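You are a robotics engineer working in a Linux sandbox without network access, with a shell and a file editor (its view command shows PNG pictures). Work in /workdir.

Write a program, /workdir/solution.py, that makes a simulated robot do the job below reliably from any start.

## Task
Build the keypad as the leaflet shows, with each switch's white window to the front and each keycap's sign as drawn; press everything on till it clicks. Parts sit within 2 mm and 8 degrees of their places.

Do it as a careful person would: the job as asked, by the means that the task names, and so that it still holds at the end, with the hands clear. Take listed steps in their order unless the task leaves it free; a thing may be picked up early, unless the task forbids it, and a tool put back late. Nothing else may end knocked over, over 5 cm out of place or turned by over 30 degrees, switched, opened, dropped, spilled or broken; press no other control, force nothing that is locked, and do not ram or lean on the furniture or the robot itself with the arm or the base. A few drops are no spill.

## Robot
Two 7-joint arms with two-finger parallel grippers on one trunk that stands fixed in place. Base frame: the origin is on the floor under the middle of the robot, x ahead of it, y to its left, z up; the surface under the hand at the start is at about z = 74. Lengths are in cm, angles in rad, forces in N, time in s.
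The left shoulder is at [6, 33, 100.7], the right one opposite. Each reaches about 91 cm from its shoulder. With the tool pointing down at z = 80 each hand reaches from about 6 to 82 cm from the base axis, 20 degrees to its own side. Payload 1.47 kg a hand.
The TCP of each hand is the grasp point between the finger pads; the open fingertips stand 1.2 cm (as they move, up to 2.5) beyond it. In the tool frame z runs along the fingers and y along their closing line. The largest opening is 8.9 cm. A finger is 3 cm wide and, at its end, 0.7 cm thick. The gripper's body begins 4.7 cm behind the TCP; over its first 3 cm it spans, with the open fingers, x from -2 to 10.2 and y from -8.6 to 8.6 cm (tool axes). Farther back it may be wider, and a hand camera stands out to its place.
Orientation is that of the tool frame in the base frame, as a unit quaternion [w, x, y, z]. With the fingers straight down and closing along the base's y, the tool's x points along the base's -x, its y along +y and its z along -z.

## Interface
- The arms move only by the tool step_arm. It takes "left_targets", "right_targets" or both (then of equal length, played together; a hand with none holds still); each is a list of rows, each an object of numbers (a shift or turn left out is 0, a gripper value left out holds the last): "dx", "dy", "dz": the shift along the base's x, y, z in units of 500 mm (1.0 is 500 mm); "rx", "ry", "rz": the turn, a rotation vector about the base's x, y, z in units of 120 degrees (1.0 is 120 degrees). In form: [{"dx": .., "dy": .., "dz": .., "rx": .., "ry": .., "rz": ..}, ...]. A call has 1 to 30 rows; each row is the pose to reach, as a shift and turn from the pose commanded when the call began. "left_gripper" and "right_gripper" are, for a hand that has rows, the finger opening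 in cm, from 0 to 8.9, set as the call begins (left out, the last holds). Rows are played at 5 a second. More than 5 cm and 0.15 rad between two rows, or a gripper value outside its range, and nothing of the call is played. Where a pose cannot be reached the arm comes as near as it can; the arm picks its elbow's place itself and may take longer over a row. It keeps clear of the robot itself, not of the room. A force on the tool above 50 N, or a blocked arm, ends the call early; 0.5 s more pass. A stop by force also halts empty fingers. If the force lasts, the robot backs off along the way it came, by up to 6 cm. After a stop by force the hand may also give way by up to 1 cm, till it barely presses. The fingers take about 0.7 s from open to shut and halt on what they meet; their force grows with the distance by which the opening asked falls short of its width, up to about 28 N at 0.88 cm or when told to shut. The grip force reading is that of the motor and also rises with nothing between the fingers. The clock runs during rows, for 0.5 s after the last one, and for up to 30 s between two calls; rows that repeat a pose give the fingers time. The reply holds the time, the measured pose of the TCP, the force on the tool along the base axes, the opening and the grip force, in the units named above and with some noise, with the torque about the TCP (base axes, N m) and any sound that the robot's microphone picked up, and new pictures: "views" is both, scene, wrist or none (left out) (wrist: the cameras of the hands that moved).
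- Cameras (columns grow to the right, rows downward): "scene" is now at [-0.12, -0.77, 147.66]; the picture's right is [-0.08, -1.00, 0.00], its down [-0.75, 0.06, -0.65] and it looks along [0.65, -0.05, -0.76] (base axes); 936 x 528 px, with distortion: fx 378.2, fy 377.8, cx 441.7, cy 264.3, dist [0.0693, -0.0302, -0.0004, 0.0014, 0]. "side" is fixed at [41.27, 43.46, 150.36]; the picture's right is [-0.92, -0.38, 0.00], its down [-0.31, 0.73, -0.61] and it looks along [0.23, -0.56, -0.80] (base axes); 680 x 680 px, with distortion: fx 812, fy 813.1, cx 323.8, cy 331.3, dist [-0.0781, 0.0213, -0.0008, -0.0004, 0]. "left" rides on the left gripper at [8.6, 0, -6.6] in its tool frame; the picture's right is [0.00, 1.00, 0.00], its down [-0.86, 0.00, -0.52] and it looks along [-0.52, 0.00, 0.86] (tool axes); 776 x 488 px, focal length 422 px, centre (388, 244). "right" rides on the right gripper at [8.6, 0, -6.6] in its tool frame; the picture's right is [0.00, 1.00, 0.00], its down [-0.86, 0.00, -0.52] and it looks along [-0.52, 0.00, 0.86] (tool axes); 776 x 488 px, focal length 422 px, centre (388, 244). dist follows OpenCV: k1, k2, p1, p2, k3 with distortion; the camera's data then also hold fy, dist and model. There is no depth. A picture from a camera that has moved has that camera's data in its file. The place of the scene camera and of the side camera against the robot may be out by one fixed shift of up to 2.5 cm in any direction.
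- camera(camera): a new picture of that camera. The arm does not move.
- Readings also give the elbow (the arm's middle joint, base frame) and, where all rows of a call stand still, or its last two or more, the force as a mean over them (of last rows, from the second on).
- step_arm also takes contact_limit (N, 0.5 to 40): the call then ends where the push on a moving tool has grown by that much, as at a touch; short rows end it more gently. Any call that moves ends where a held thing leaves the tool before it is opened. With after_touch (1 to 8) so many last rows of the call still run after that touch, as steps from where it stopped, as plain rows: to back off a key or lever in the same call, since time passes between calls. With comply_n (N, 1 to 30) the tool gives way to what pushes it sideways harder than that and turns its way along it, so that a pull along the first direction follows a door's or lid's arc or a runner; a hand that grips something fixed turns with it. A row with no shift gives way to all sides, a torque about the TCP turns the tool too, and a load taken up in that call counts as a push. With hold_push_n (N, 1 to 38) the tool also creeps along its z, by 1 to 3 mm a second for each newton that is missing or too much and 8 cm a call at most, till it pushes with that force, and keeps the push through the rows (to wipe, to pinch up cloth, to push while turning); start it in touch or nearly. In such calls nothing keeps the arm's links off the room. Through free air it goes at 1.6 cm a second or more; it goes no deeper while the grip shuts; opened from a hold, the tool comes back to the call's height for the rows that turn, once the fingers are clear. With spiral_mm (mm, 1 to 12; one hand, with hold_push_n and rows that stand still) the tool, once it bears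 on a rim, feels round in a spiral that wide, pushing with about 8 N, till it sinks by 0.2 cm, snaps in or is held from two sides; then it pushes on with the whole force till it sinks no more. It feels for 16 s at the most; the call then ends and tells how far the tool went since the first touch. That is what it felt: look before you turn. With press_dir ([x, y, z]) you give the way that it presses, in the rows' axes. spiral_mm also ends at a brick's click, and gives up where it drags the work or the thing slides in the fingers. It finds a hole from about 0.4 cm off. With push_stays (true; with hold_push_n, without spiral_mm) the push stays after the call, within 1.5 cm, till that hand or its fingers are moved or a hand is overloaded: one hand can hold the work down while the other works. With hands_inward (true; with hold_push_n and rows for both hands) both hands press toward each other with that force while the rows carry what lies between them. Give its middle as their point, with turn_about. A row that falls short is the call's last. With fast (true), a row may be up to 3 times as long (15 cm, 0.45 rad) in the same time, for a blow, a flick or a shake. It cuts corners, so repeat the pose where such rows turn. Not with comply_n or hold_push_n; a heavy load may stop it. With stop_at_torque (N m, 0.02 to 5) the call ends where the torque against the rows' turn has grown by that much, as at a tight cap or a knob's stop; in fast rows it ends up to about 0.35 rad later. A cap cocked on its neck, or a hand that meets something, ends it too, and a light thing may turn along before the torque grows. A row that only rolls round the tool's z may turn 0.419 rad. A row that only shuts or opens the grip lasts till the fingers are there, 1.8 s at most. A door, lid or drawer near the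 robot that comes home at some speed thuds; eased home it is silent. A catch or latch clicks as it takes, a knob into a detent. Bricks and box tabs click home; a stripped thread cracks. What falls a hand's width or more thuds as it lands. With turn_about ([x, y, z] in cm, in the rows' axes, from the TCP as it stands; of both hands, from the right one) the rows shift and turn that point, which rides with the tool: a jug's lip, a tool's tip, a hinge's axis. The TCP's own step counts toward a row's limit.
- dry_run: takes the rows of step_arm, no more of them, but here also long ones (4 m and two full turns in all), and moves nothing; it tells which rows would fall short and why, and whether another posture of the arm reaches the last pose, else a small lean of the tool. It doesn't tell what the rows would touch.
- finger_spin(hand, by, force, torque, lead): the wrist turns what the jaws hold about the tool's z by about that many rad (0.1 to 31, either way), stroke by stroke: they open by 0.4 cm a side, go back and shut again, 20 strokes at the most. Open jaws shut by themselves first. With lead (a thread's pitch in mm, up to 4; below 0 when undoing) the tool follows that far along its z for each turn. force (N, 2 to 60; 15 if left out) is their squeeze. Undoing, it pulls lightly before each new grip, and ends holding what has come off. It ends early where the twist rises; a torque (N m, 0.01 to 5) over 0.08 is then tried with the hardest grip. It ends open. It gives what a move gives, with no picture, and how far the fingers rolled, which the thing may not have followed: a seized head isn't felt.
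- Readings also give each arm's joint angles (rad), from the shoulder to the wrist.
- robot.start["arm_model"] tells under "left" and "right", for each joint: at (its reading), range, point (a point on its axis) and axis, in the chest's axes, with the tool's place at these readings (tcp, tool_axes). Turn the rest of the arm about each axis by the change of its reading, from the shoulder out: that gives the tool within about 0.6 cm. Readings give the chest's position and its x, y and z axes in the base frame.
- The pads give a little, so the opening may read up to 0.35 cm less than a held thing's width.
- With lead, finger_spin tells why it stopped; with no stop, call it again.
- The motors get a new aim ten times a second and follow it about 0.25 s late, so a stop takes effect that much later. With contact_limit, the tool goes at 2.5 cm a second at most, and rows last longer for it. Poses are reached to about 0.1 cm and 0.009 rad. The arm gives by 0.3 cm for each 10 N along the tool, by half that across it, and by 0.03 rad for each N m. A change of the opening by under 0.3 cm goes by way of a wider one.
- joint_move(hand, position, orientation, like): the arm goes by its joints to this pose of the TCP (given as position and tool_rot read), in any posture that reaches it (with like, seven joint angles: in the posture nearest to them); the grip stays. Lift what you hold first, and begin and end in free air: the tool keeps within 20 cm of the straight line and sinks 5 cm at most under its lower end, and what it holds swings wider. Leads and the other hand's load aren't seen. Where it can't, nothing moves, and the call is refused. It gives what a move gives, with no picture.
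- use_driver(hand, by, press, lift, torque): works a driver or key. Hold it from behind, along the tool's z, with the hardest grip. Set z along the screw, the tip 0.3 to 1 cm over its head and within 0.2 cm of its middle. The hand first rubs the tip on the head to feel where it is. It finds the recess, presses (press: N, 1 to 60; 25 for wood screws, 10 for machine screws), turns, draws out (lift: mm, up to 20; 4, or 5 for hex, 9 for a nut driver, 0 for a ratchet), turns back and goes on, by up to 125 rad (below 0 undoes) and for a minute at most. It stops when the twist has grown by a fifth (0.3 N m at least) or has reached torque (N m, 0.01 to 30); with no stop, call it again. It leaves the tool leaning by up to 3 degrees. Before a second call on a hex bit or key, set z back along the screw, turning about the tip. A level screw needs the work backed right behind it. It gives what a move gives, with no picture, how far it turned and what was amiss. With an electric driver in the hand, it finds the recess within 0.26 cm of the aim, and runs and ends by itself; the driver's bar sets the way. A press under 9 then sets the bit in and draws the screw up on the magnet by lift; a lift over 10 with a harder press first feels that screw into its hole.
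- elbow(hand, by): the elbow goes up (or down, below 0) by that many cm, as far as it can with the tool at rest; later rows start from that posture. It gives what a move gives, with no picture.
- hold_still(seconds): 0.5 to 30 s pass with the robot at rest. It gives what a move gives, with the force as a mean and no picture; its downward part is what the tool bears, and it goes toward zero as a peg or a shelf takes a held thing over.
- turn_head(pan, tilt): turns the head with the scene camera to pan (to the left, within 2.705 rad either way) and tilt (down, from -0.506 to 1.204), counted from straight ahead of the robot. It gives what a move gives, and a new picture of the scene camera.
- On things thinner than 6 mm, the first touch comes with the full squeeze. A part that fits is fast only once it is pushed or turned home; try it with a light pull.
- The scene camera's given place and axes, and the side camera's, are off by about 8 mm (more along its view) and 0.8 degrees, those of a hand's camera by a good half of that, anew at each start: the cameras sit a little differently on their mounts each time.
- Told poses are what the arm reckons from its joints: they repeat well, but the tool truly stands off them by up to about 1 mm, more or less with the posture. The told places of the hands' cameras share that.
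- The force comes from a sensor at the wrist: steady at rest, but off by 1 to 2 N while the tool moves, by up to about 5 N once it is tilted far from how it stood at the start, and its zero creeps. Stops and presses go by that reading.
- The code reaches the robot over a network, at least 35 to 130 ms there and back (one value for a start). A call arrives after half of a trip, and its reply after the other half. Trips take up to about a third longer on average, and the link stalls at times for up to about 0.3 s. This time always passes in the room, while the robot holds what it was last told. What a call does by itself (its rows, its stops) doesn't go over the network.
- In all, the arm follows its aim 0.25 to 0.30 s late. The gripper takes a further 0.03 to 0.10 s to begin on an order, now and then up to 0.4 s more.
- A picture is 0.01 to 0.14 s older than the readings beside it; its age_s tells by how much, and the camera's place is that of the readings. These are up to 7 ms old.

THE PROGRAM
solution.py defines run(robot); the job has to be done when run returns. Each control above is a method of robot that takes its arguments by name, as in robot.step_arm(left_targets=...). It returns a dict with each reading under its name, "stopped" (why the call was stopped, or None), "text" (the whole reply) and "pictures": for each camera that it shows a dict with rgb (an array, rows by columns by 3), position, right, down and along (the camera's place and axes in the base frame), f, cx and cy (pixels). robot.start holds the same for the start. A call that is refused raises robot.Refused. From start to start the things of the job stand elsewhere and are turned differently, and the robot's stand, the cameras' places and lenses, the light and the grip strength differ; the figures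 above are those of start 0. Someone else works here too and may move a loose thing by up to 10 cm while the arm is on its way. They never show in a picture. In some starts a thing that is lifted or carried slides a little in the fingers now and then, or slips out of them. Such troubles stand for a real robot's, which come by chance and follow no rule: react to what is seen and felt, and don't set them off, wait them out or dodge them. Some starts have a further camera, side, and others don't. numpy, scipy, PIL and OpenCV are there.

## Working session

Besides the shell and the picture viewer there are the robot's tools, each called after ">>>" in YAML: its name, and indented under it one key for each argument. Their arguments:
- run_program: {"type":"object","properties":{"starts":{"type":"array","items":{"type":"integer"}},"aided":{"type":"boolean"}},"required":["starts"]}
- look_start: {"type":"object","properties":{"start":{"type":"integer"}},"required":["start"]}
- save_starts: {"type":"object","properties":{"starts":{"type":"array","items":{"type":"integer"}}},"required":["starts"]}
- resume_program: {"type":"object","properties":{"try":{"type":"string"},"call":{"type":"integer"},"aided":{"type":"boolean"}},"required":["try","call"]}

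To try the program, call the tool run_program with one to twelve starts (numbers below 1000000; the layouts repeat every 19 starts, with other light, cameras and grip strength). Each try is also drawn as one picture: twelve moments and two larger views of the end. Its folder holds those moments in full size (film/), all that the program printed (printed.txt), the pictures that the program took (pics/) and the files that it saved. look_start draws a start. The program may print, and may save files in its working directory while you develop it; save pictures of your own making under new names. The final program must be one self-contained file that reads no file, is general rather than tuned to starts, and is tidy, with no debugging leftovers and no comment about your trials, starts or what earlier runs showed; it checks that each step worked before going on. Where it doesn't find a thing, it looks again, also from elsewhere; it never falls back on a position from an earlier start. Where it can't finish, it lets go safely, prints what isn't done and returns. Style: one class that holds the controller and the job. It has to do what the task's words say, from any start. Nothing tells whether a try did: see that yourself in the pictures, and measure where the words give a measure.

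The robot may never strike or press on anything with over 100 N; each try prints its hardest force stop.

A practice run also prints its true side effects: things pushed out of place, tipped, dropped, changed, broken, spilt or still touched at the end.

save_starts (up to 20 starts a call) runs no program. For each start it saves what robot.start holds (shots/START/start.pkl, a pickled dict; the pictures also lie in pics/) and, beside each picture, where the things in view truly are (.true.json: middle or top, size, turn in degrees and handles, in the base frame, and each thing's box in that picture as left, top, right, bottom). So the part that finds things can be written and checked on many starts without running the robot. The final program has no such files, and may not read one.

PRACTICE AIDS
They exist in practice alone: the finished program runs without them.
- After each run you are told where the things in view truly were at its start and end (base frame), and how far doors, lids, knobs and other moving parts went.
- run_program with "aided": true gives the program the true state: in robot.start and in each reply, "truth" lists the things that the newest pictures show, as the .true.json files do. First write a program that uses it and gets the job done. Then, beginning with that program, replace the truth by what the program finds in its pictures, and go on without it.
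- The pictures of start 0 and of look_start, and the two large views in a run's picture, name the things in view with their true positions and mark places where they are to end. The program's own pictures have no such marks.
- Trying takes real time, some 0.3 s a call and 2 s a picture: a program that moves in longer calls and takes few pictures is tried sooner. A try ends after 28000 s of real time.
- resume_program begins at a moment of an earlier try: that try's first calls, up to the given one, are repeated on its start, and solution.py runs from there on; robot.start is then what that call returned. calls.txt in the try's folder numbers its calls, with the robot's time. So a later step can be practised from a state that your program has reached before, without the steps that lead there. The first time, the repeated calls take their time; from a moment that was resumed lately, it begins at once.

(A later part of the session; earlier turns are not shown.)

```bash
cd /workdir && for s in 1 4 8; do echo "=== $s"; grep -E "==== |TROUBLE|FORCED|FAILED|shove|^ *[0-9]+ +[0-9.]+ plan|seat shows" runs/013_start$s/log.txt | cut -c1-170 | awk '/==== seat/{h=$0; n=0; buf=""; next} {buf=buf"\n"$0; n++; if(n==2){print h buf} else if(n>2) print}' ; done | head -230
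```

```text
=== 1
  46   68.6 ==== seat 1 cpu 20.65
  46   68.6 plan switch left cost 1.43 from [55.68 13.94 75.68] 0.00 to [59.89 4.74 76.38] 0.00 leans 0.00 0.00 own 0.87
  53   76.7 FORCED DROP switch [56.74 11.61 79.08]
  55   79.5 TROUBLE the part slipped out of the fingers
  84  169.8 plan switch left cost 1.45 from [61.71 17.07 75.71] 0.02 to [59.90 4.70 76.36] 0.00 leans 0.02 0.00 own 0.87
 136  234.3 ==== seat 4 cpu 81.68
 136  234.3 plan switch left cost 1.39 from [55.68 17.12 75.70] 0.15 to [55.89 6.86 76.36] 0.00 leans 0.15 0.00 own 0.81
 143  243.5 TROUBLE the part slipped out of the fingers
 178  353.4 plan switch left cost 1.37 from [55.71 20.31 75.70] 0.02 to [55.91 6.81 76.38] 0.00 leans 0.02 0.00 own 0.81
 195  376.9 ==== seat 5 cpu 145.39
 195  376.9 plan switch left cost 13.01 from [37.76 4.78 74.78] 100.84 to [50.73 10.73 75.41] 74.36 leans 10.87 15.64 own 0.69
 197  382.1 plan switch right cost 13.26 from [37.71 4.68 74.76] 106.58 to [50.91 10.80 75.41] 74.36 leans 16.61 15.64 own 0.86
 200  392.6 plan switch left cost 9.20 from [38.01 4.99 74.74] 69.85 to [61.71 23.52 75.67] 0.00 leans 69.85 0.00 own 1.03
 204  406.6 plan switch right cost 12.82 from [37.75 4.42 74.74] 100.29 to [50.91 10.80 75.41] 74.36 leans 10.30 15.64 own 0.69
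 208  420.5 plan switch right cost 13.09 from [37.91 4.77 74.74] 102.22 to [50.91 10.80 75.41] 74.36 leans 12.24 15.64 own 0.71
 215  433.7 FORCED DROP switch [39.35 5.39 77.10]
 217  436.3 TROUBLE the part slipped out of the fingers
 221  443.5 plan switch right cost 15.65 from [37.88 5.34 74.88] 138.10 to [50.91 10.80 75.41] 74.36 leans 48.12 15.64 own 1.28
 239  478.1 plan switch right cost 9.62 from [50.91 10.80 75.41] 74.36 to [55.70 13.93 75.67] 0.00 leans 69.36 5.00 own 1.24
 264  517.8 plan switch left cost 1.61 from [55.70 23.48 75.73] 0.01 to [55.96 4.71 76.36] 0.00 leans 0.01 0.00 own 0.87
 283  573.7 ==== seat 6 cpu 210.76
 283  573.7 plan switch left cost 9.79 from [50.92 10.86 75.44] 76.96 to [55.64 13.86 75.68] 0.00 leans 9.02 68.00 own 1.73
 300  603.5 plan switch right cost 1.38 from [55.70 13.87 75.68] 0.00 to [55.92 2.51 76.39] 0.00 leans 0.00 0.00 own 0.87
 318  629.4 ==== seat 7 cpu 215.42
 323  643.0 shove left switch [63.58 9.85 75.47] [4.10 -0.00 0.00] [-0.17 0.00 -0.98] [61.19 9.80 78.42]
 333  674.4 shove left switch [66.53 9.44 75.49] [0.00 3.10 0.00] [-0.00 -0.17 -0.98] [66.57 7.05 78.46]
 339  692.5 plan switch left cost 13.16 from [66.77 13.09 75.47] 100.51 to [50.73 10.73 75.42] 74.36 leans 10.84 15.64 own 0.71
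 358  724.9 plan switch left cost 9.55 from [50.73 10.73 75.42] 74.36 to [61.71 13.89 75.71] 0.00 leans 69.36 5.00 own 1.24
 363  736.9 TROUBLE a finger met something beside the switch
 366  741.0 plan switch right cost 9.78 from [50.69 10.80 75.43] 73.19 to [61.74 23.50 75.69] 0.00 leans 5.37 68.00 own 1.54
 383  769.9 plan switch left cost 1.42 from [61.84 23.48 75.70] 0.00 to [55.94 0.51 76.40] 0.00 leans 0.00 0.00 own 0.87
 401  793.3 ==== seat 8 cpu 259.00
 401  793.3 plan screen left cost 4.06 from [70.36 6.76 75.15] 25.56 to [50.87 10.80 75.13] 26.57 leans 4.50 3.43 own 0.22
 408  808.5 FORCED DROP screen [62.26 8.26 78.78]
 410  811.3 TROUBLE the part slipped out of the fingers
 415  827.1 shove left screen [62.42 10.98 75.74] [6.10 -0.00 0.00] [-0.17 0.00 -0.98] [58.88 10.96 77.56]
 423  855.3 plan screen left cost 15.71 from [68.16 10.92 75.74] 177.93 to [50.95 10.80 75.96] 90.00 leans 69.21 22.00 own 1.76
 427  872.0 TROUBLE a finger met something beside the screen
 430  876.0 plan screen left cost 15.65 from [68.19 10.88 75.72] 176.95 to [50.65 10.80 75.96] 90.00 leans 56.98 30.00 own 1.49
 448  905.0 plan screen left cost 6.96 from [50.65 10.80 75.96] 90.00 to [50.73 10.80 75.13] 26.57 leans 30.00 33.43 own 0.78
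 450  914.9 plan screen left cost 7.29 from [50.85 10.92 75.67] 89.97 to [50.73 10.80 75.13] 26.57 leans 29.97 33.43 own 0.99
 467  942.1 plan screen left cost 1.72 from [50.73 10.80 75.13] 26.57 to [63.81 3.65 76.41] 0.00 leans 26.57 0.00 own 0.70
 503  991.9 ==== seat 10 cpu 318.91
 503  991.9 plan purple keycap right cost 1.46 from [62.76 -14.04 74.66] 0.02 to [60.03 2.61 77.06] 0.00 leans 0.02 0.00 own 1.21
 510 1004.1 FORCED DROP purple keycap [60.05 2.72 78.34]
 512 1006.9 TROUBLE the part slipped out of the fingers
 530 1046.5 shove left purple keycap [58.73 2.82 76.55] [-1.32 -4.93 0.00] [0.13 0.48 -0.87] [58.68 4.44 80.05]
 552 1103.5 shove left purple keycap [58.72 2.55 76.52] [-1.05 -1.82 0.00] [0.25 0.43 -0.87] [59.16 4.23 79.99]
 562 1130.5 shove left purple keycap [58.54 2.25 76.57] [-1.19 -4.44 0.00] [0.09 0.33 -0.94] [58.64 4.38 79.99]
 574 1165.8 shove left purple keycap [58.60 2.31 76.55] [-0.00 -7.60 0.00] [0.00 0.17 -0.98] [58.13 4.72 79.89]
 584 1196.2 shove left purple keycap [58.58 2.15 76.53] [-0.00 -7.60 0.00] [0.00 0.17 -0.98] [58.13 4.55 79.83]
 594 1226.1 shove left purple keycap [58.59 1.98 76.53] [-0.00 -7.60 0.00] [0.00 0.17 -0.98] [58.14 4.41 79.87]
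 626 1288.7 shove left purple keycap [58.57 2.11 76.55] [-0.00 -7.60 0.00] [0.00 0.17 -0.98] [58.11 4.52 79.89]
 636 1321.0 shove left purple keycap [58.77 2.07 76.57] [-1.19 -4.44 0.00] [0.04 0.17 -0.98] [58.92 4.68 79.96]
 646 1351.0 shove right purple keycap [58.54 2.35 76.37] [-0.00 -8.10 0.00] [0.00 0.50 -0.87] [58.14 3.77 79.71]
 658 1379.5 shove left purple keycap [58.71 2.24 76.62] [-1.05 -1.82 0.00] [0.17 0.30 -0.94] [59.38 4.35 80.07]
 666 1403.0 shove right purple keycap [57.85 1.14 76.40] [-0.00 -6.60 0.00] [0.00 0.50 -0.87] [57.85 2.87 79.74]
 673 1421.9 plan purple keycap left cost 4.37 from [58.72 -4.88 76.46] 0.01 to [51.40 -8.70 74.70] 0.00 leans 0.01 0.00 own 1.03
 691 1450.2 plan purple keycap left cost 1.21 from [51.40 -8.70 74.70] 0.00 to [60.08 2.33 77.05] 0.00 leans 0.00 0.00 own 1.03
 759 1536.4 ==== seat 14 cpu 480.45
 759 1536.4 plan orange keycap right cost 1.10 from [52.85 -14.09 74.67] 0.14 to [56.06 2.36 77.07] 0.00 leans 0.14 0.00 own 0.87
 766 1544.5 FORCED DROP orange keycap [53.46 -11.31 78.95]
 768 1547.3 TROUBLE the part slipped out of the fingers
 771 1550.6 plan orange keycap right cost 1.26 from [53.54 -11.24 74.70] 0.06 to [56.07 2.35 77.07] 0.00 leans 0.06 0.00 own 1.03
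 819 1607.0 ==== seat 17 cpu 484.30
 819 1607.0 plan knob left cost 1.02 from [74.51 10.62 74.66] 0.04 to [60.11 -2.97 76.72] 0.00 leans 4.97 5.00 own 0.75
 827 1621.7 TROUBLE the part slipped out of the fingers
 830 1626.3 plan knob left cost 0.91 from [74.33 10.55 74.70] 0.06 to [59.92 -3.01 76.61] 0.00 leans 5.02 5.00 own 0.59
 848 1651.2 ==== seat 18 cpu 492.19
 848 1651.2 plan knob right cost 2.10 from [46.00 -17.60 74.00] 0.11 to [55.99 -3.00 76.62] 0.00 leans 0.11 0.00 own 1.70
 873 1693.3    seat shows screen 0.81 [0.00 0.02 0.00]
 873 1693.3    seat shows red keycap 0.94 [0.01 0.04 0.02]
 873 1693.3    seat shows purple keycap 0.90 [0.01 0.04 0.01]
 873 1693.3    seat shows green keycap 0.96 [0.01 0.03 0.01]
 873 1693.3    seat shows blue keycap 0.88 [0.01 0.01 0.01]
 873 1693.3    seat shows pink keycap 0.90 [0.01 -0.06 0.01]
 873 1693.3    seat shows orange keycap 0.96 [0.01 0.00 0.01]
 873 1693.3    seat shows yellow keycap 0.87 [0.00 0.00 0.01]
 873 1693.3    seat shows white keycap 0.87 [0.01 0.01 0.01]
 873 1693.3    seat shows knob 0.85 [0.00 0.05 0.02]
 873 1693.3    seat shows knob 0.87 [0.00 0.11 0.02]
 874 1696.4 ==== end 19 cpu 494.07
=== 4
  44   63.9 ==== seat 1 cpu 16.82
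  44   63.9 plan switch left cost 1.43 from [61.77 18.58 75.67] 0.02 to [59.92 -0.24 76.38] 0.00 leans 0.02 0.00 own 0.87
  52   76.2 FORCED DROP switch [61.38 15.91 79.08]
  54   78.8 TROUBLE the part slipped out of the fingers
  57   83.2 plan switch left cost 1.44 from [61.72 8.97 75.63] 0.01 to [59.93 -0.25 76.34] 0.00 leans 0.01 0.00 own 0.87
 127  170.1 ==== seat 5 cpu 25.89
 127  170.1 plan switch left cost 2.01 from [55.70 18.58 75.68] 0.00 to [55.89 -0.39 76.32] 0.00 leans 0.00 0.00 own 0.59
 135  186.4 FORCED DROP switch [55.92 1.11 78.97]
 137  189.2 TROUBLE the part slipped out of the fingers
 144  207.2    seat shows switch 0.87 [0.01 0.09 0.03]
 170  239.8 ==== seat 7 cpu 34.75
 170  239.8 plan switch left cost 12.98 from [58.72 14.19 76.33] 101.74 to [50.73 5.63 75.38] 74.36 leans 11.79 15.64 own 0.86
 187  265.1 plan switch left cost 9.49 from [50.73 5.63 75.38] 74.36 to [55.74 8.99 75.70] 0.00 leans 69.36 5.00 own 1.24
 191  274.8 TROUBLE a finger met something beside the switch
 194  279.2 plan switch right cost 9.84 from [50.69 5.55 75.38] 74.39 to [55.72 8.96 75.70] 0.00 leans 6.39 68.00 own 1.54
 211  305.3 plan switch right cost 1.38 from [55.71 8.86 75.72] 0.00 to [55.97 -4.44 76.39] 0.00 leans 0.00 0.00 own 0.87
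 230  330.9 ==== seat 8 cpu 47.78
 230  330.9 plan screen right cost 2.54 from [50.52 12.73 75.11] 26.38 to [63.79 -1.39 76.38] 0.00 leans 26.38 0.00 own 1.37
 237  343.4 FORCED DROP screen [63.77 -1.43 78.02]
 239  346.2 TROUBLE the part slipped out of the fingers
 243  353.9 plan screen right cost 0.89 from [63.29 -1.31 77.24] 8.40 to [63.81 -1.30 76.40] 0.00 leans 8.40 0.00 own 0.68
 245  358.5 plan screen right cost 0.78 from [63.31 -1.12 77.19] 4.35 to [63.81 -1.30 76.40] 0.00 leans 4.35 0.00 own 0.68
 247  361.0 plan screen left cost 0.78 from [63.56 -1.26 76.86] 4.05 to [63.81 -1.30 76.40] 0.00 leans 4.05 0.00 own 0.68
 281  402.8 ==== seat 10 cpu 54.70
 281  402.8 plan purple keycap right cost 1.35 from [62.74 -19.05 74.62] 0.02 to [59.87 -2.41 77.01] 0.00 leans 0.02 0.00 own 1.03
 288  414.1 FORCED DROP purple keycap [60.19 -3.95 78.99]
 290  416.9 TROUBLE the part slipped out of the fingers
 295  430.5 shove left purple keycap [61.53 -1.45 77.49] [0.00 8.10 0.00] [-0.00 -0.34 -0.94] [61.93 -3.61 79.79]
 305  469.2 shove left purple keycap [61.58 -1.49 77.44] [0.00 7.60 0.00] [-0.00 -0.50 -0.87] [61.58 -3.17 79.75]
 315  509.1 shove left purple keycap [61.52 -1.47 77.60] [0.00 8.10 0.00] [-0.00 -0.34 -0.94] [61.93 -3.64 79.93]
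 325  552.6 shove left purple keycap [61.58 -1.55 77.46] [0.00 8.10 0.00] [-0.00 -0.50 -0.87] [61.58 -3.23 79.76]
 335  595.5 shove right purple keycap [61.58 -1.43 77.56] [0.41 -1.55 0.00] [-0.09 0.33 -0.94] [61.06 0.57 79.91]
 343  621.5 shove right purple keycap [61.66 -2.57 77.55] [-0.00 -7.60 0.00] [0.00 0.34 -0.94] [61.66 -0.53 79.82]
 370  662.8 plan purple keycap right cost 9.13 from [61.65 -10.20 75.68] 79.54 to [51.10 -12.60 74.70] 0.00 leans 19.66 60.00 own 1.78
 374  695.4 plan purple keycap right cost 9.89 from [61.61 -11.22 75.69] 92.18 to [51.47 -12.97 75.90] 90.00 leans 2.20 0.00 own 0.64
 377  711.7 TROUBLE the purple keycap is not where it was
 380  714.8 plan purple keycap right cost 10.37 from [61.61 -10.18 75.68] 88.10 to [51.10 -14.10 74.70] 0.00 leans 20.26 68.00 own 1.67
 383  732.8 plan purple keycap left cost 9.80 from [61.61 -11.25 75.72] 92.06 to [50.93 -14.27 75.10] 26.57 leans 62.06 3.43 own 1.60
 387  753.9 plan purple keycap right cost 8.97 from [61.65 -10.06 75.73] 97.00 to [50.86 -14.10 75.10] 26.57 leans 52.11 18.43 own 1.18
 390  769.5 TROUBLE the purple keycap is not where it was
 393  775.0 plan purple keycap right cost 7.32 from [61.65 -10.22 75.64] 85.16 to [50.86 -12.60 75.10] 26.57 leans 17.16 41.43 own 1.08
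 409  805.6 plan purple keycap right cost 1.97 from [50.86 -12.60 75.10] 26.57 to [59.89 -2.31 76.98] 0.00 leans 4.57 22.00 own 0.47
 412  812.7 plan purple keycap right cost 15.40 from [50.77 -12.61 75.77] 179.19 to [50.73 -12.23 75.90] 90.00 leans 60.74 30.00 own 1.65
 414  827.5 TROUBLE the purple keycap is not where it was
 438  857.6 plan purple keycap left cost 15.67 from [50.89 -12.54 75.72] 179.70 to [50.57 -12.60 75.85] 90.00 leans 59.75 30.00 own 1.65
 457  903.4 plan purple keycap right cost 7.19 from [50.57 -12.60 75.85] 90.00 to [51.27 -12.77 75.05] 26.57 leans 30.00 33.43 own 1.01
 460  922.3 plan purple keycap right cost 7.42 from [51.38 -12.56 75.56] 89.68 to [51.27 -12.77 75.05] 26.57 leans 21.69 41.43 own 1.13
 463  940.0 plan purple keycap right cost 10.80 from [50.73 -12.55 75.57] 93.14 to [51.10 -12.84 75.05] 26.57 leans 25.14 41.43 own 1.29
 466  957.4 plan purple keycap right cost 10.80 from [50.30 -12.62 75.57] 93.10 to [51.10 -12.84 75.05] 26.57 leans 25.10 41.43 own 1.29
 482  985.7 plan purple keycap left cost 4.92 from [51.10 -12.84 75.05] 26.57 to [51.10 -12.60 74.65] 0.00 leans 21.57 5.00 own 0.84
 485  997.7 plan purple keycap left cost 1.34 from [51.06 -12.86 74.64] 0.02 to [59.88 -2.35 76.95] 0.00 leans 0.02 0.00 own 1.03
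 552 1077.7 ==== seat 14 cpu 330.18
 552 1077.7 plan orange keycap right cost 1.09 from [52.66 -18.97 74.69] 0.07 to [55.86 -2.43 76.97] 0.00 leans 0.07 0.00 own 0.87
 559 1085.3 FORCED DROP orange keycap [52.60 -19.06 78.82]
 561 1088.1 TROUBLE the part slipped out of the fingers
 564 1090.8 plan orange keycap right cost 1.09 from [51.68 -19.12 74.65] 0.03 to [55.86 -2.43 76.97] 0.00 leans 0.03 0.00 own 0.87
 613 1149.8 ==== seat 17 cpu 334.07
 613 1149.8 plan knob right cost 0.46 from [42.20 -14.03 74.00] 0.25 to [59.94 -7.73 76.64] 0.00 leans 0.25 0.00 own 0.32
 621 1164.1 FORCED DROP knob [42.34 -14.06 78.49]
 623 1166.8 TROUBLE the part slipped out of the fingers
 626 1169.5 plan knob right cost 0.52 from [42.73 -13.83 73.96] 0.08 to [59.94 -7.73 76.64] 0.00 leans 0.08 0.00 own 0.42
 644 1193.1 ==== seat 18 cpu 343.26
 644 1193.1 plan knob left cost 0.58 from [69.18 4.72 74.63] 0.31 to [55.89 -7.81 76.66] 0.00 leans 0.31 0.00 own 0.46
 666 1225.3    seat shows screen 0.80 [0.00 0.03 0.02]
 666 1225.3    seat shows red keycap 0.96 [0.01 0.03 0.01]
 666 1225.3    seat shows purple keycap 0.92 [0.01 0.03 0.01]
 666 1225.3    seat shows green keycap 0.96 [0.01 0.03 0.01]
 666 1225.3    seat shows blue keycap 0.89 [0.01 0.01 0.01]
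 666 1225.3    seat shows pink keycap 0.85 [0.01 -0.02 0.01]
 666 1225.3    seat shows orange keycap 0.99 [0.01 0.01 0.01]
 666 1225.3    seat shows yellow keycap 0.88 [0.00 -0.01 0.01]
 666 1225.3    seat shows white keycap 0.92 [0.01 0.01 0.01]
 666 1225.3    seat shows knob 0.91 [0.00 0.04 0.01]
 666 1225.3    seat shows knob 0.94 [0.00 0.06 0.01]
 667 1228.7 ==== end 19 cpu 346.67
=== 8
  46   72.7 ==== seat 1 cpu 21.89
  46   72.7 plan switch left cost 1.43 from [61.70 18.58 75.75] 0.02 to [59.99 -0.22 76.43] 0.00 leans 0.02 0.00 own 0.87
  53   83.2 FORCED DROP switch [61.48 15.95 79.16]
  55   86.6 TROUBLE the part slipped out of the fingers
  61  101.7 plan switch left cost 1.44 from [61.70 8.91 75.64] 0.04 to [59.89 -0.31 76.36] 0.00 leans 0.04 0.00 own 0.87
 132  187.2 ==== seat 5 cpu 39.62
 132  187.2 plan switch left cost 1.46 from [55.72 8.97 75.71] 0.04 to [55.98 -0.22 76.45] 0.00 leans 0.04 0.00 own 0.87
 139  198.2 FORCED DROP switch [55.95 -0.18 79.22]
 141  201.0 TROUBLE the part slipped out of the fingers
 147  215.6    seat shows switch 0.80 [0.01 0.10 0.03]
 176  251.8 ==== seat 7 cpu 47.68
 179  263.3 BIG TROUBLE no switch is to be seen
 204  323.3 shove left switch [61.48 15.27 76.78] [1.55 0.41 0.00] [-0.17 -0.04 -0.98] [59.14 14.64 78.64]
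 210  334.6 plan switch right cost 16.46 from [61.70 15.29 76.75] 142.32 to [50.80 5.81 75.48] 74.36 leans 53.03 15.64 own 1.34
 228  366.0 plan switch right cost 9.63 from [50.80 5.81 75.48] 74.36 to [55.69 8.88 75.74] 0.00 leans 69.36 5.00 own 1.45
 230  372.6 plan switch left cost 12.74 from [50.88 5.27 75.52] 97.58 to [50.73 5.63 75.48] 74.36 leans 7.77 15.64 own 0.69
 247  397.0 plan switch left cost 9.44 from [50.73 5.63 75.48] 74.36 to [55.69 8.88 75.74] 0.00 leans 69.36 5.00 own 1.24
 251  405.3 TROUBLE a finger met something beside the switch
 257  419.4 plan switch right cost 9.84 from [50.69 5.51 75.50] 75.77 to [55.67 8.90 75.71] 0.00 leans 8.00 68.00 own 1.54
 290  459.6 TROUBLE the switch would not go in
 304  477.0 plan switch right cost 9.54 from [50.91 5.70 75.48] 74.36 to [55.69 15.32 75.73] 0.00 leans 69.36 5.00 own 1.24
 323  509.5 plan switch left cost 1.43 from [55.71 15.30 75.72] 0.00 to [55.94 -4.56 76.40] 0.00 leans 0.00 0.00 own 0.87
 331  521.7 TROUBLE the part slipped out of the fingers
 356  552.5 plan switch right cost 1.44 from [55.64 15.17 75.85] 0.02 to [55.92 -4.53 76.41] 0.00 leans 0.02 0.00 own 0.87
 374  581.0 ==== seat 8 cpu 138.63
 374  581.0 plan screen right cost 3.71 from [68.35 -13.52 75.22] 24.34 to [50.80 5.70 75.41] 0.00 leans 2.41 22.00 own 0.20
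 382  596.8 FORCED DROP screen [62.91 -7.99 79.21]
 384  599.6 TROUBLE the part slipped out of the fingers
 387  602.7 plan screen left cost 16.99 from [64.70 -6.12 77.41] 178.17 to [50.95 5.70 76.01] 90.00 leans 67.31 22.00 own 1.76
 406  636.6 plan screen left cost 7.83 from [50.95 5.70 76.01] 90.00 to [50.80 5.70 75.41] 0.00 leans 30.00 60.00 own 0.78
 409  647.5 plan screen left cost 8.34 from [51.14 5.76 75.71] 90.45 to [50.80 5.70 75.41] 0.00 leans 60.45 30.00 own 1.13
 412  659.0 plan screen left cost 6.74 from [51.06 5.71 75.71] 88.05 to [50.87 5.70 75.18] 26.57 leans 28.05 33.43 own 0.99
 415  673.4 plan screen left cost 8.38 from [51.14 5.74 75.72] 90.86 to [50.80 5.70 75.41] 0.00 leans 60.86 30.00 own 1.13
 435  711.1 plan screen left cost 0.72 from [50.80 5.70 75.41] 0.00 to [63.80 -1.38 76.42] 0.00 leans 0.00 0.00 own 0.68
 459  741.1 plan screen left cost 1.62 from [50.64 5.58 75.15] 27.33 to [63.82 -1.36 76.37] 0.00 leans 22.34 5.00 own 0.86
 478  771.6 ==== seat 9 cpu 186.08
 478  771.6 plan red keycap right cost 0.90 from [52.69 -14.85 74.69] 0.07 to [59.98 -4.41 77.08] 0.00 leans 0.07 0.00 own 0.68
 481  777.2 TROUBLE the red keycap is not where it was
 484  781.7 plan red keycap right cost 0.90 from [49.57 -8.59 74.67] 0.09 to [59.98 -4.41 77.08] 0.00 leans 0.09 0.00 own 0.68
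 500  801.2 ==== seat 10 cpu 189.30
 500  801.2 plan purple keycap right cost 1.20 from [62.72 -19.03 74.70] 0.01 to [59.89 -2.45 77.05] 0.00 leans 0.01 0.00 own 0.87
 508  814.2 FORCED DROP purple keycap [59.84 -2.39 78.37]
 510  816.8 TROUBLE the part slipped out of the fingers
 608 1036.5 BIG TROUBLE no purple keycap is to be seen
 678 1184.6 BIG TROUBLE no purple keycap is to be seen
 748 1338.4 BIG TROUBLE no purple keycap is to be seen
 818 1489.5 BIG TROUBLE no purple keycap is to be seen
 888 1643.2 BIG TROUBLE no purple keycap is to be seen
 888 1643.2 FAILED SEAT purple keycap
 939 1705.7 ==== seat 14 cpu 496.33
 939 1705.7 plan orange keycap right cost 1.26 from [52.74 -19.06 74.65] 0.07 to [55.89 -2.47 77.03] 0.00 leans 0.07 0.00 own 1.03
 946 1713.4 FORCED DROP orange keycap [52.73 -19.14 78.87]
 948 1716.2 TROUBLE the part slipped out of the fingers
 951 1718.8 plan orange keycap right cost 1.26 from [52.22 -19.10 74.67] 0.04 to [55.89 -2.47 77.03] 0.00 leans 0.04 0.00 own 1.03
 998 1773.6 ==== seat 17 cpu 500.15
 998 1773.6 plan knob right cost 0.52 from [68.72 -4.85 74.68] 0.06 to [59.86 -7.85 76.68] 0.00 leans 0.06 0.00 own 0.42
1005 1785.9 FORCED DROP knob [64.82 -6.16 78.70]
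1007 1788.5 TROUBLE the part slipped out of the fingers
1010 1791.8 plan knob right cost 0.55 from [64.51 -6.27 76.44] 0.06 to [59.84 -7.81 76.70] 0.00 leans 0.06 0.00 own 0.46
1029 1815.7 ==== seat 18 cpu 508.84
1029 1815.7 plan knob left cost 0.56 from [47.20 -0.98 74.67] 0.20 to [55.89 -7.83 76.69] 0.00 leans 0.20 0.00 own 0.46
1032 1823.2 plan knob left cost 0.56 from [47.55 -0.78 74.68] 0.27 to [55.89 -7.83 76.69] 0.00 leans 0.27 0.00 own 0.46
1054 1850.0    seat shows screen 0.77 [0.00 0.03 0.00]
1054 1850.0    seat shows red keycap 0.98 [0.01 0.02 0.01]
1054 1850.0    seat shows purple keycap 0.96 [0.01 0.14 0.05]
1054 1850.0    seat shows green keycap 0.94 [0.01 0.02 0.01]
1054 1850.0    seat shows blue keycap 0.94 [0.01 0.01 0.02]
1054 1850.0    seat shows pink keycap 0.87 [0.01 -0.01 0.01]
1054 1850.0    seat shows orange keycap 0.99 [0.00 -0.02 0.01]
1054 1850.0    seat shows yellow keycap 0.88 [0.00 -0.02 0.00]
```

```bash
cd /workdir && grep -E "==== |TROUBLE|FORCED|FAILED|shove|^ *[0-9]+ +[0-9.]+ plan|seat shows|  seen|noticed|gone" runs/013_start6/log.txt | cut -c1-150 | awk 'NR>16' | grep -v "noticed .* keycap\|noticed knob\|noticed screen" | sed -n 1,120p
```

```text
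  28   34.6    noticed switch 0.82 [66.64 17.13 75.74 -0.000 0.000 0.054]
  28   34.6 ==== seat 0 cpu 17.13
  28   34.6 plan switch left cost 1.36 from [66.66 23.55 75.74] 0.03 to [64.89 6.86 76.34] 0.00 leans 0.03 0.00 own 0.81
  31   52.6    seen 0.83 [0.04 0.03 -0.02 -0.000 -0.000 0.008]
  45   67.3 ==== seat 1 cpu 17.84
  45   67.3 plan switch left cost 1.42 from [66.73 13.98 75.73] 0.02 to [64.88 4.79 76.41] 0.00 leans 0.02 0.00 own 0.87
  47   69.0    seen 0.77 [-0.07 0.00 -0.01 -0.000 0.001 0.008]
  52   76.2 FORCED DROP switch [65.32 7.04 79.12]
  54   79.0 TROUBLE the part slipped out of the fingers
  57   83.5    noticed switch 0.70 [71.77 9.37 75.44 -0.77 1.95 -1.57]
  57   83.5 plan switch left cost 1.49 from [66.68 17.13 75.70] 0.02 to [64.90 4.73 76.38] 0.00 leans 0.02 0.00 own 0.87
  59   92.3    seen 0.83 [-0.02 0.03 0.04 -0.001 0.000 -0.055]
  74  107.9 ==== seat 2 cpu 25.18
  74  107.9 plan switch left cost 1.44 from [60.67 13.95 75.74] 0.03 to [64.87 2.69 76.43] 0.00 leans 0.03 0.00 own 0.87
  76  109.6    seen 0.77 [0.03 0.04 -0.02 0.000 -0.000 -0.014]
  91  125.6 ==== seat 3 cpu 26.52
  91  125.6 plan switch left cost 1.44 from [60.68 20.40 75.72] 0.04 to [64.88 0.60 76.42] 0.00 leans 0.04 0.00 own 0.87
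  93  127.9    seen 0.83 [-0.01 -0.01 0.01 -0.000 -0.000 -0.014]
 109  144.9 ==== seat 4 cpu 27.33
 109  144.9 plan switch left cost 1.41 from [66.68 20.38 75.73] 0.04 to [60.88 6.90 76.40] 0.00 leans 0.04 0.00 own 0.81
 111  147.0    seen 0.79 [-0.01 -0.02 -0.00 -0.000 0.000 0.012]
 128  165.9 ==== seat 5 cpu 27.96
 128  165.9 plan switch left cost 1.49 from [60.68 17.16 75.73] 0.01 to [60.94 4.72 76.38] 0.00 leans 0.01 0.00 own 0.87
 131  172.8    seen 0.80 [-0.09 -0.03 0.02 -0.000 -0.001 -0.006]
 136  180.9 FORCED DROP switch [60.92 5.82 79.11]
 138  183.5 TROUBLE the part slipped out of the fingers
 143  194.2    noticed switch 0.60 [57.78 2.42 75.57 -1.72 -1.67 0.72]
 143  194.2 plan switch left cost 1.63 from [60.65 23.52 75.73] 0.05 to [60.88 4.75 76.37] 0.00 leans 0.05 0.00 own 0.87
 146  209.1    seen 0.84 [-0.06 0.02 0.01 0.001 -0.000 -0.023]
 161  226.3 ==== seat 6 cpu 42.55
 161  226.3 plan switch right cost 15.50 from [57.78 2.42 75.57] 130.96 to [55.30 10.99 75.39] 74.36 leans 11.29 45.64 own 1.03
 165  240.3    seen 0.41 [0.54 -0.01 -0.13 1.72 1.67 -0.72]
 165  240.3 TROUBLE the switch is not where it was
 169  248.5    gone switch 0.49 [57.78 2.42 75.57]
 195  335.3    noticed switch 0.59 [57.68 2.58 75.72 3.08 0.008 -0.045]
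 197  345.5 shove left switch [71.81 9.39 75.44] [-0.80 2.99 0.00] [0.04 -0.17 -0.98] [72.46 7.01 78.38]
 203  361.3    noticed switch 0.76 [70.99 11.85 75.40 -0.78 1.32 -1.74]
 203  361.3 plan switch left cost 12.06 from [70.99 11.85 75.40] 74.54 to [55.41 -1.50 75.39] 74.36 leans 0.67 0.64 own 0.21
 205  371.4    seen 0.75 [-0.17 0.04 -0.00 -0.000 -0.000 0.019]
 220  391.4 plan switch left cost 9.69 from [55.41 -1.50 75.39] 74.36 to [66.70 13.94 75.75] 0.00 leans 69.36 5.00 own 1.24
 223  401.2    seen 0.78 [-0.13 0.02 0.00 -0.001 0.000 -0.008]
 238  418.9 plan switch left cost 1.43 from [66.69 13.98 75.74] 0.00 to [60.92 2.63 76.42] 0.00 leans 0.00 0.00 own 0.87
 240  420.0    seen 0.75 [-0.05 -0.02 -0.02 -0.000 0.001 0.004]
 255  436.1 ==== seat 7 cpu 115.76
 257  443.2    gone switch 0.39 [57.68 2.58 75.72]
 257  443.2 BIG TROUBLE no switch is to be seen
 278  469.4    noticed switch 0.60 [57.76 2.40 75.66 -0.053 -2.30 0.018]
 278  469.4 plan switch left cost 15.38 from [57.76 2.40 75.66] 131.55 to [55.37 0.07 75.44] 74.36 leans 11.70 45.64 own 0.87
 281  503.8    seen 0.38 [0.64 -0.04 -0.17 0.11 2.29 -0.041]
 281  503.8 TROUBLE the switch is not where it was
 284  507.6    gone switch 0.38 [57.76 2.40 75.66]
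 286  515.1    noticed switch 0.60 [57.78 2.42 75.62 -1.73 -1.65 0.70]
 286  515.1 plan switch left cost 15.58 from [57.78 2.42 75.62] 130.91 to [55.37 0.07 75.44] 74.36 leans 11.31 45.64 own 0.85
 288  527.9    seen 0.34 [0.68 -0.93 0.01 0.15 -1.26 1.75]
 288  527.9 TROUBLE the switch is not where it was
 291  532.4    gone switch 0.47 [57.78 2.42 75.62]
 291  532.4    noticed switch 0.68 [66.90 20.70 75.70 -0.000 0.000 2.97]
 291  532.4 plan switch left cost 1.50 from [66.90 20.70 75.70] 0.01 to [60.91 0.58 76.36] 0.00 leans 0.01 0.00 own 0.87
 293  541.2    seen 0.41 [-0.21 -0.55 0.73 -1.21 -0.76 -1.37]
 293  541.2 TROUBLE the switch is not where it was
 296  545.2 plan switch left cost 12.58 from [66.75 20.04 76.50] 80.50 to [55.41 -0.00 75.44] 74.36 leans 6.78 0.64 own 0.56
 299  557.0    seen 0.40 [-0.09 0.71 -0.05 2.01 0.067 1.84]
 299  557.0 TROUBLE the switch is not where it was
 303  567.7    gone switch 0.06 [66.76 20.00 76.49]
 305  572.6    noticed switch 0.58 [57.79 2.44 75.67 0.010 -2.27 0.091]
 305  572.6 plan switch left cost 15.40 from [57.79 2.44 75.67] 130.25 to [55.37 0.07 75.44] 74.36 leans 10.94 45.64 own 0.87
 307  580.4    seen 0.32 [0.52 -0.53 0.05 -0.62 -0.76 -1.50]
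 307  580.4 TROUBLE the switch is not where it was
 310  584.7    gone switch 0.46 [57.79 2.44 75.67]
 310  584.7    noticed switch 0.73 [66.89 20.69 75.72 -0.000 0.000 2.97]
 310  584.7 plan switch left cost 1.49 from [66.89 20.69 75.72] 0.01 to [60.88 0.59 76.38] 0.00 leans 0.01 0.00 own 0.87
 313  596.8    seen 0.42 [-0.19 0.01 0.68 0.84 -1.08 1.37]
 313  596.8 TROUBLE the switch is not where it was
 317  604.6    gone switch 0.05 [66.87 20.71 75.78]
 319  612.6    noticed switch 0.60 [57.77 2.42 75.63 -1.72 -1.67 0.70]
 319  612.6 plan switch right cost 15.62 from [57.77 2.42 75.63] 131.23 to [55.37 -0.07 75.44] 74.36 leans 11.73 45.64 own 0.85
 322  625.7    seen 0.41 [0.90 -1.10 0.02 -0.18 0.090 -2.90]
 322  625.7 TROUBLE the switch is not where it was
 326  633.5    gone switch 0.28 [57.77 2.42 75.63]
 328  639.2    noticed switch 0.62 [57.78 2.43 75.63 -1.73 -1.66 0.69]
 328  639.2 plan switch left cost 15.62 from [57.78 2.43 75.63] 131.06 to [55.37 0.07 75.44] 74.36 leans 11.61 45.64 own 0.85
 330  647.5    seen 0.30 [0.63 -0.73 0.01 -0.13 -1.51 0.017]
 330  647.5 TROUBLE the switch is not where it was
 333  651.8    gone switch 0.42 [57.78 2.43 75.63]
 333  651.8    noticed switch 0.70 [66.87 20.67 75.73 -0.000 0.000 2.99]
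 354  678.3    noticed switch 0.59 [57.75 2.41 75.64 -0.10 -2.28 -0.027]
 354  678.3 plan switch left cost 15.27 from [57.75 2.41 75.64] 130.93 to [55.37 0.07 75.43] 74.36 leans 10.97 45.64 own 0.71
 357  705.5    seen 0.37 [0.67 -0.06 -0.17 0.19 2.28 -0.015]
 357  705.5 TROUBLE the switch is not where it was
 360  711.4 plan switch left cost 15.50 from [57.78 2.46 75.64] 130.92 to [55.37 0.07 75.43] 74.36 leans 18.95 37.64 own 1.22
 362  722.0    seen 0.37 [0.71 -0.13 -0.17 0.13 2.28 -0.004]
 362  722.0 TROUBLE the switch is not where it was
 365  726.0    gone switch 0.40 [57.78 2.46 75.64]
 367  734.0    noticed switch 0.62 [57.78 2.45 75.66 -0.001 -2.28 0.11]
 367  734.0 plan switch left cost 15.48 from [57.78 2.45 75.66] 130.53 to [55.37 0.07 75.43] 74.36 leans 11.56 45.64 own 0.87
 369  746.0    seen 0.32 [0.68 -0.58 -0.03 0.11 -1.19 -1.60]
 369  746.0 TROUBLE the switch is not where it was
 372  750.5    gone switch 0.47 [57.78 2.45 75.66]
 372  750.5    noticed switch 0.75 [66.90 20.73 75.68 -0.000 0.000 2.97]
 372  750.5 plan switch left cost 1.53 from [66.90 20.73 75.68] 0.01 to [60.89 0.59 76.35] 0.00 leans 0.01 0.00 own 0.87
 375  764.1    seen 0.41 [-0.04 0.35 1.00 -2.07 -1.50 -0.50]
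 375  764.1 TROUBLE the switch is not where it was
 379  772.4    gone switch 0.05 [66.90 20.71 75.77]
 405  861.3    noticed switch 0.63 [57.70 2.46 75.65 -0.083 -2.54 -0.015]
 405  861.3 plan switch right cost 16.47 from [57.70 2.46 75.65] 145.75 to [55.30 10.99 75.43] 74.36 leans 10.76 60.64 own 0.77
 408  874.3    seen 0.38 [0.86 -1.20 -0.04 -0.053 -1.07 1.97]
 408  874.3 TROUBLE the switch is not where it was
 412  881.9    gone switch 0.31 [57.70 2.46 75.65]
 438  972.0    noticed switch 0.61 [57.63 2.47 75.61 -2.42 0.47 -0.20]
 440  984.7    gone switch 0.39 [57.63 2.47 75.61]
 440  984.7 BIG TROUBLE no switch is to be seen
 461 1012.5    noticed switch 0.71 [88.55 39.58 74.78 0.000 0.000 2.64]
 464 1027.8    gone switch 0.42 [88.55 39.58 74.78]
 464 1027.8 BIG TROUBLE no switch is to be seen
 485 1059.0    noticed switch 0.66 [88.48 39.54 74.76 -0.000 0.000 2.65]
 488 1073.4    gone switch 0.38 [88.48 39.54 74.76]
 488 1073.4 BIG TROUBLE no switch is to be seen
 488 1073.4 FAILED SEAT switch
 488 1073.4 ==== seat 8 cpu 454.87
 488 1073.4 plan screen left cost 3.06 from [54.77 6.16 75.14] 27.61 to [68.82 3.71 76.36] 0.00 leans 27.61 0.00 own 1.47
```

```bash
cd /workdir && cat replay.py vdev.py tools.py ed.py; ls runs/013_start6 | head -40; ls runs/013_start6/pics | wc -l
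```

```text
"""replay.py RUN [seat]: runs sol offline on the recorded replies"""
import sys,pickle,cv2,os,glob,numpy as np
import sol
def records(run):
    R={}
    with open(run+'/rec.pkl','rb') as f:
        while True:
            try: r=pickle.load(f)
            except EOFError: return R
            R[r[0]]=r[1:]
import functools
@functools.cache
def names(run):
    files=sorted((int(os.path.basename(f).split('_')[0]),f) for f in glob.glob(run+'/pics/*.png')); first=[n for n,f in files if n==files[0][0] and len([1 for m,_ in files if m==n])>1]
    return dict(zip([n for n,r in records(run).items() if r[0]=='camera'],[f for n,f in files[len(first):]]))
def full(run,n,reply):
    return {**reply,'pictures':{c:{**p,'rgb':cv2.imread(names(run).get(n) or '%s/pics/000_%s.png'%(run,c))[:,:,::-1].copy()} for c,p in reply['pictures'].items()}}
class Fake:
    Refused=KeyError
    def __init__(s,run): s.run=run; s.R=records(run); s.start=full(run,0,s.R[0][2]) if 0 in s.R else None
    def __getattr__(s,control):
        def call(**a):
            sol.DEV.calls+=1; n=sol.DEV.calls
            if n not in s.R or s.R[n][0]!=control: raise SystemError('diverged at %d'%n)
            sol.DEV.t=s.R[n][2].get('t',sol.DEV.t)
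            return full(s.run,n,s.R[n][2])
        return call
def job(run,seat=None,out='/dev/stdout'):
    sol.DEV.file=out; sol.DEV.save=False; sol.DEV.calls=0
    f=Fake(run); return sol.KeypadBuilder(f) if seat is None else sol.restored(f,'%s/state%02d.pkl'%(run,seat))
def view(run,n,j,R=None):
    R=R or records(run); r=full(run,n,R[n][2]); name=list(r['pictures'])[0]; hand=j.hands[name=='right']
    k=n-1
    while R[k][0]=='camera': k-=1
    j.state=R[k][2]; sol.DEV.calls=n-1; j.robot=Fake.__new__(Fake); j.robot.run=run; j.robot.R=R
    return j.look(hand)
if __name__=='__main__':
    j=job(sys.argv[1],int(sys.argv[2]) if len(sys.argv)>2 and sys.argv[2]!='-' else None)
    if len(sys.argv)>3: sol.DEV.seats=int(sys.argv[3])
    try: j.build()
    except SystemError as e: print(e)
import pickle, numpy as np, cv2, sol
from sol import *
from tools import sheet, shots
from lib import q2R
np.set_printoptions(suppress=True,precision=3,linewidth=200)
BA=pickle.load(open('/workdir/ba0.pkl','rb'))[1]
import os
CAL=pickle.load(open('/workdir/cal17.pkl','rb')) if os.path.exists('/workdir/cal17.pkl') else dict(left=BA[:6],right=BA[6:12])
def toolpose(s):
    h=s['cam']; T=np.eye(4); T[:3,:3]=q2R(s['read'][h+'_tool_rot']); T[:3,3]=s['read'][h+'_position']; return T
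def mkview(s,cal=None):
    T=np.eye(4); T[:3,:3]=np.stack([s['right'],s['down'],s['along']],1); T[:3,3]=s['position']
    if cal is None: cal=CAL[s['cam']]
    v=Record(rgb=s['rgb'].astype('f4'),f=s['f'],centre=np.array([s['cx'],s['cy']])-.5,pose=T@nudged(np.eye(4),cal),told=T,hidden=np.zeros(s['rgb'].shape[:2],'u1'))
    v.tool=toolpose(s); v.width=s['read'][s['cam']+'_gripper_width']
    v.hidden=cover(v,[(s,v.tool@T) for T in finger_poses(v.width) for s in (FINGER,KNUCKLE)])
    return v
def overlay(v,things,T,k=5,r=None,gam=0.6,reach=2,centre=None,rot=True):
    rel=inverse(v.pose)@T
    c=pixels(v,moved(rel@things[0][1],things[0][0].middle if centre is None else centre))
    if r is None: r=int(things[0][0].radius*v.f/length(origin(rel))*1.1)+4
    x0,y0=int(c[0]-r),int(c[1]-r)
    im=cv2.warpAffine(v.rgb[:,:,::-1].copy(),np.array([[k,0,-k*x0+(k-1)/2],[0,k,-k*y0+(k-1)/2]],float),(int(2*r*k),int(2*r*k)),flags=cv2.INTER_CUBIC)
    im=(255*np.clip(im/255.,0,1)**gam).astype('u1')
    p=edge_targets(v,things,rel,reach)
    if p is not None:
        pts,tg,n,w,tr=p; sp=pixels(v,moved(rel,pts))
        for a,b,nn,t,ww in zip(sp,tg,n,tr,w):
            q=(a-[x0,y0]+.5)*k-.5; d=nn[::-1]*[1,-1]*k*0.6
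            col=(0,255,0) if t>.5 and length(a-b)<.9 else (0,0,255) if t>.5 else (255,0,255)
            cv2.line(im,tuple(((q-d)*16).astype(int).tolist()),tuple(((q+d)*16).astype(int).tolist()),col,1,cv2.LINE_AA,4)
    return cv2.rotate(im,cv2.ROTATE_180) if rot else im
def wire(v,things,k=2,gam=.6):
    im=cv2.resize((255*np.clip(v.rgb[:,:,::-1]/255.,0,1)**gam).astype('u1'),None,fx=k,fy=k,interpolation=cv2.INTER_CUBIC)
    lab=np.zeros(im.shape[:2],'i4'); n=1
    for s,T in things:
        paint(lab,v,s,inverse(v.pose)@T,(n+s.group).tolist(),k); n+=len(s.colours)
    e=(lab!=np.roll(lab,1,0))|(lab!=np.roll(lab,1,1)); im[e]=(0,255,0)
    return cv2.rotate(im,cv2.ROTATE_180)
I4=np.eye(4)
from scipy.spatial import cKDTree
def shapefit(build,g,obs,sig=None,its=(6,3,3,2,2,2),gs=0.1,verbose=True):
    """build(g)->dict name->shape ; obs: list of Record(views,name,T,sigmas[,axes]); free poses + shared dims"""
    keys=list(g); g0=dict(g); g=dict(g)
    for o in obs: o.T0=o.T.copy(); o.x=np.zeros(6)
    P=lambda o,x:nudged(o.T0,(x.reshape(2,3)@getattr(o,'axes',I4)[:3,:3].T).ravel())
    for it,r in enumerate(its):
        S=build(g); dS=[build({**g,k:g[k]+1e-6}) for k in keys]
        ng=len(keys); n=ng+6*len(obs); H=np.zeros((n,n)); b=np.zeros(n); allm=[]
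        for j,o in enumerate(obs):
            sh=S[o.name]; tree=cKDTree(sh.spots); idx=np.r_[np.arange(ng),ng+6*j+np.arange(6)]
            o.x=o.x.copy()
            if it==0:
                cams=[inverse(v.pose) for v in o.views]
                o.x,_=align([(v,[(sh,I4)]) for v in o.views],lambda x:[c@P(o,x) for c in cams],o.sigmas,(getattr(o,'reach',8),3,2))
            o.share=[]
            for v in o.views:
                c=inverse(v.pose); p=edge_targets(v,[(sh,I4)],c@P(o,o.x),min(r,3))
                if len(p[0])==0: continue
                pts,tg,nn,w,tr=p; k=tree.query(pts)[1]
                f=lambda s,x:((pixels(v,moved(c@P(o,x),s.spots[k]))-tg)*nn).sum(1)
                m=f(sh,o.x); J=np.array([(f(d[o.name],o.x)-m)/1e-6 if len(d[o.name].spots)==len(sh.spots) else 0*m for d in dS]+[(f(sh,o.x+e)-m)/1e-4 for e in 1e-4*np.eye(6)])
                W=J*w*tr*EDGE_WEIGHT/(1+(m/(r/3))**2); H[np.ix_(idx,idx)]+=W@J.T; b[idx]+=W@m; allm.append(m[tr>.5]); o.share.append(np.average(tr*(abs(m)<.9),weights=w))
        sg=np.r_[[ (sig or {}).get(k,gs) for k in keys],np.concatenate([o.sigmas for o in obs])]
        cur=np.r_[[g[k]-g0[k] for k in keys],np.concatenate([o.x for o in obs])]
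        Hi=np.linalg.inv(H+np.diag(sg**-2.)); d=-Hi@(b+cur/sg**2)
        for i,k in enumerate(keys): g[k]+=d[i]
        for j,o in enumerate(obs): o.x=o.x+d[ng+6*j:ng+6*j+6]; o.T=P(o,o.x)
        if verbose: print(it,'median miss',np.median(abs(np.concatenate(allm))).round(3),'share',np.mean([np.mean(o.share) for o in obs if o.share]).round(3))
    print(', '.join('%s=%.3f(%.0f)'%(k,g[k],1000*np.sqrt(Hi[i,i])) for i,k in enumerate(keys)))
    return g
def wb(v):
    im=v.rgb[v.hidden==0]; blue=(im[:,2]>im[:,0]*1.12)&(im[:,2]>70)&(im[:,2]>im[:,1]*1.04); return (np.array(MAT_BLUE)/np.median(im[blue],0)).astype('f4')
def calview(run,s):
    c=pickle.load(open('/workdir/cals.pkl','rb'))[run,s['cam']]; v=mkview(s,c[0]); v.rgb*=c[2]; return v
import cv2, numpy as np
def sheet(ims, cols, path, labels=None):
    h=max(i.shape[0] for i in ims); w=max(i.shape[1] for i in ims)
    rows=(len(ims)+cols-1)//cols
    S=np.zeros((rows*h,cols*w,3),np.uint8)
    for k,i in enumerate(ims):
        r,c=divmod(k,cols); S[r*h:r*h+i.shape[0],c*w:c*w+i.shape[1]]=i
        cv2.putText(S,str(labels[k] if labels else k),(c*w+3,r*h+16),0,0.55,(0,0,255),2)
    cv2.imwrite(path,S)
import pickle,glob
def lastrun(): return sorted(glob.glob('/workdir/runs/*_start*'))[-1]
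def shots(r=None): return pickle.load(open((r or lastrun())+'/shots.pkl','rb'))
def up(s,gam=0.7): return (255*(cv2.rotate(s['rgb'][:,:,::-1].copy(),cv2.ROTATE_180)/255.)**gam).astype('u1')
def crop(im,cx,cy,r,k=3): 
    return cv2.resize(cv2.getRectSubPix(im,(2*r,2*r),(cx,cy)),None,fx=k,fy=k,interpolation=cv2.INTER_CUBIC)
def pj(s,P):
    d=np.array(P)-s['position']; w=d@s['along']; return 776-(d@s['right']/w*s['f']+s['cx']),488-(d@s['down']/w*s['f']+s['cy'])
def sub(p,*pairs):
    p='/workdir/src/'+[f for f in __import__('os').listdir('/workdir/src') if f.startswith(p)][0]
    s=open(p).read()
    for a,b in zip(pairs[::2],pairs[1::2]):
        assert s.count(a)==1,(p,s.count(a),a); s=s.replace(a,b)
    open(p,'w').write(s)
def between(p,a,b,new):
    p='/workdir/src/'+[f for f in __import__('os').listdir('/workdir/src') if f.startswith(p)][0]
    s=open(p).read(); assert s.count(a)==1,(a,s.count(a)); i=s.index(a); k=s.index(b,i+1)
    open(p,'w').write(s[:i]+new+s[k:])
calls.txt
film
film.png
log.txt
pics
printed.txt
rec.pkl
solution.py
state00.pkl
state01.pkl
state02.pkl
state03.pkl
state04.pkl
state05.pkl
state06.pkl
state07.pkl
state08.pkl
state09.pkl
state10.pkl
state11.pkl
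state12.pkl
state13.pkl
state14.pkl
state15.pkl
state16.pkl
state17.pkl
state18.pkl
1730
```

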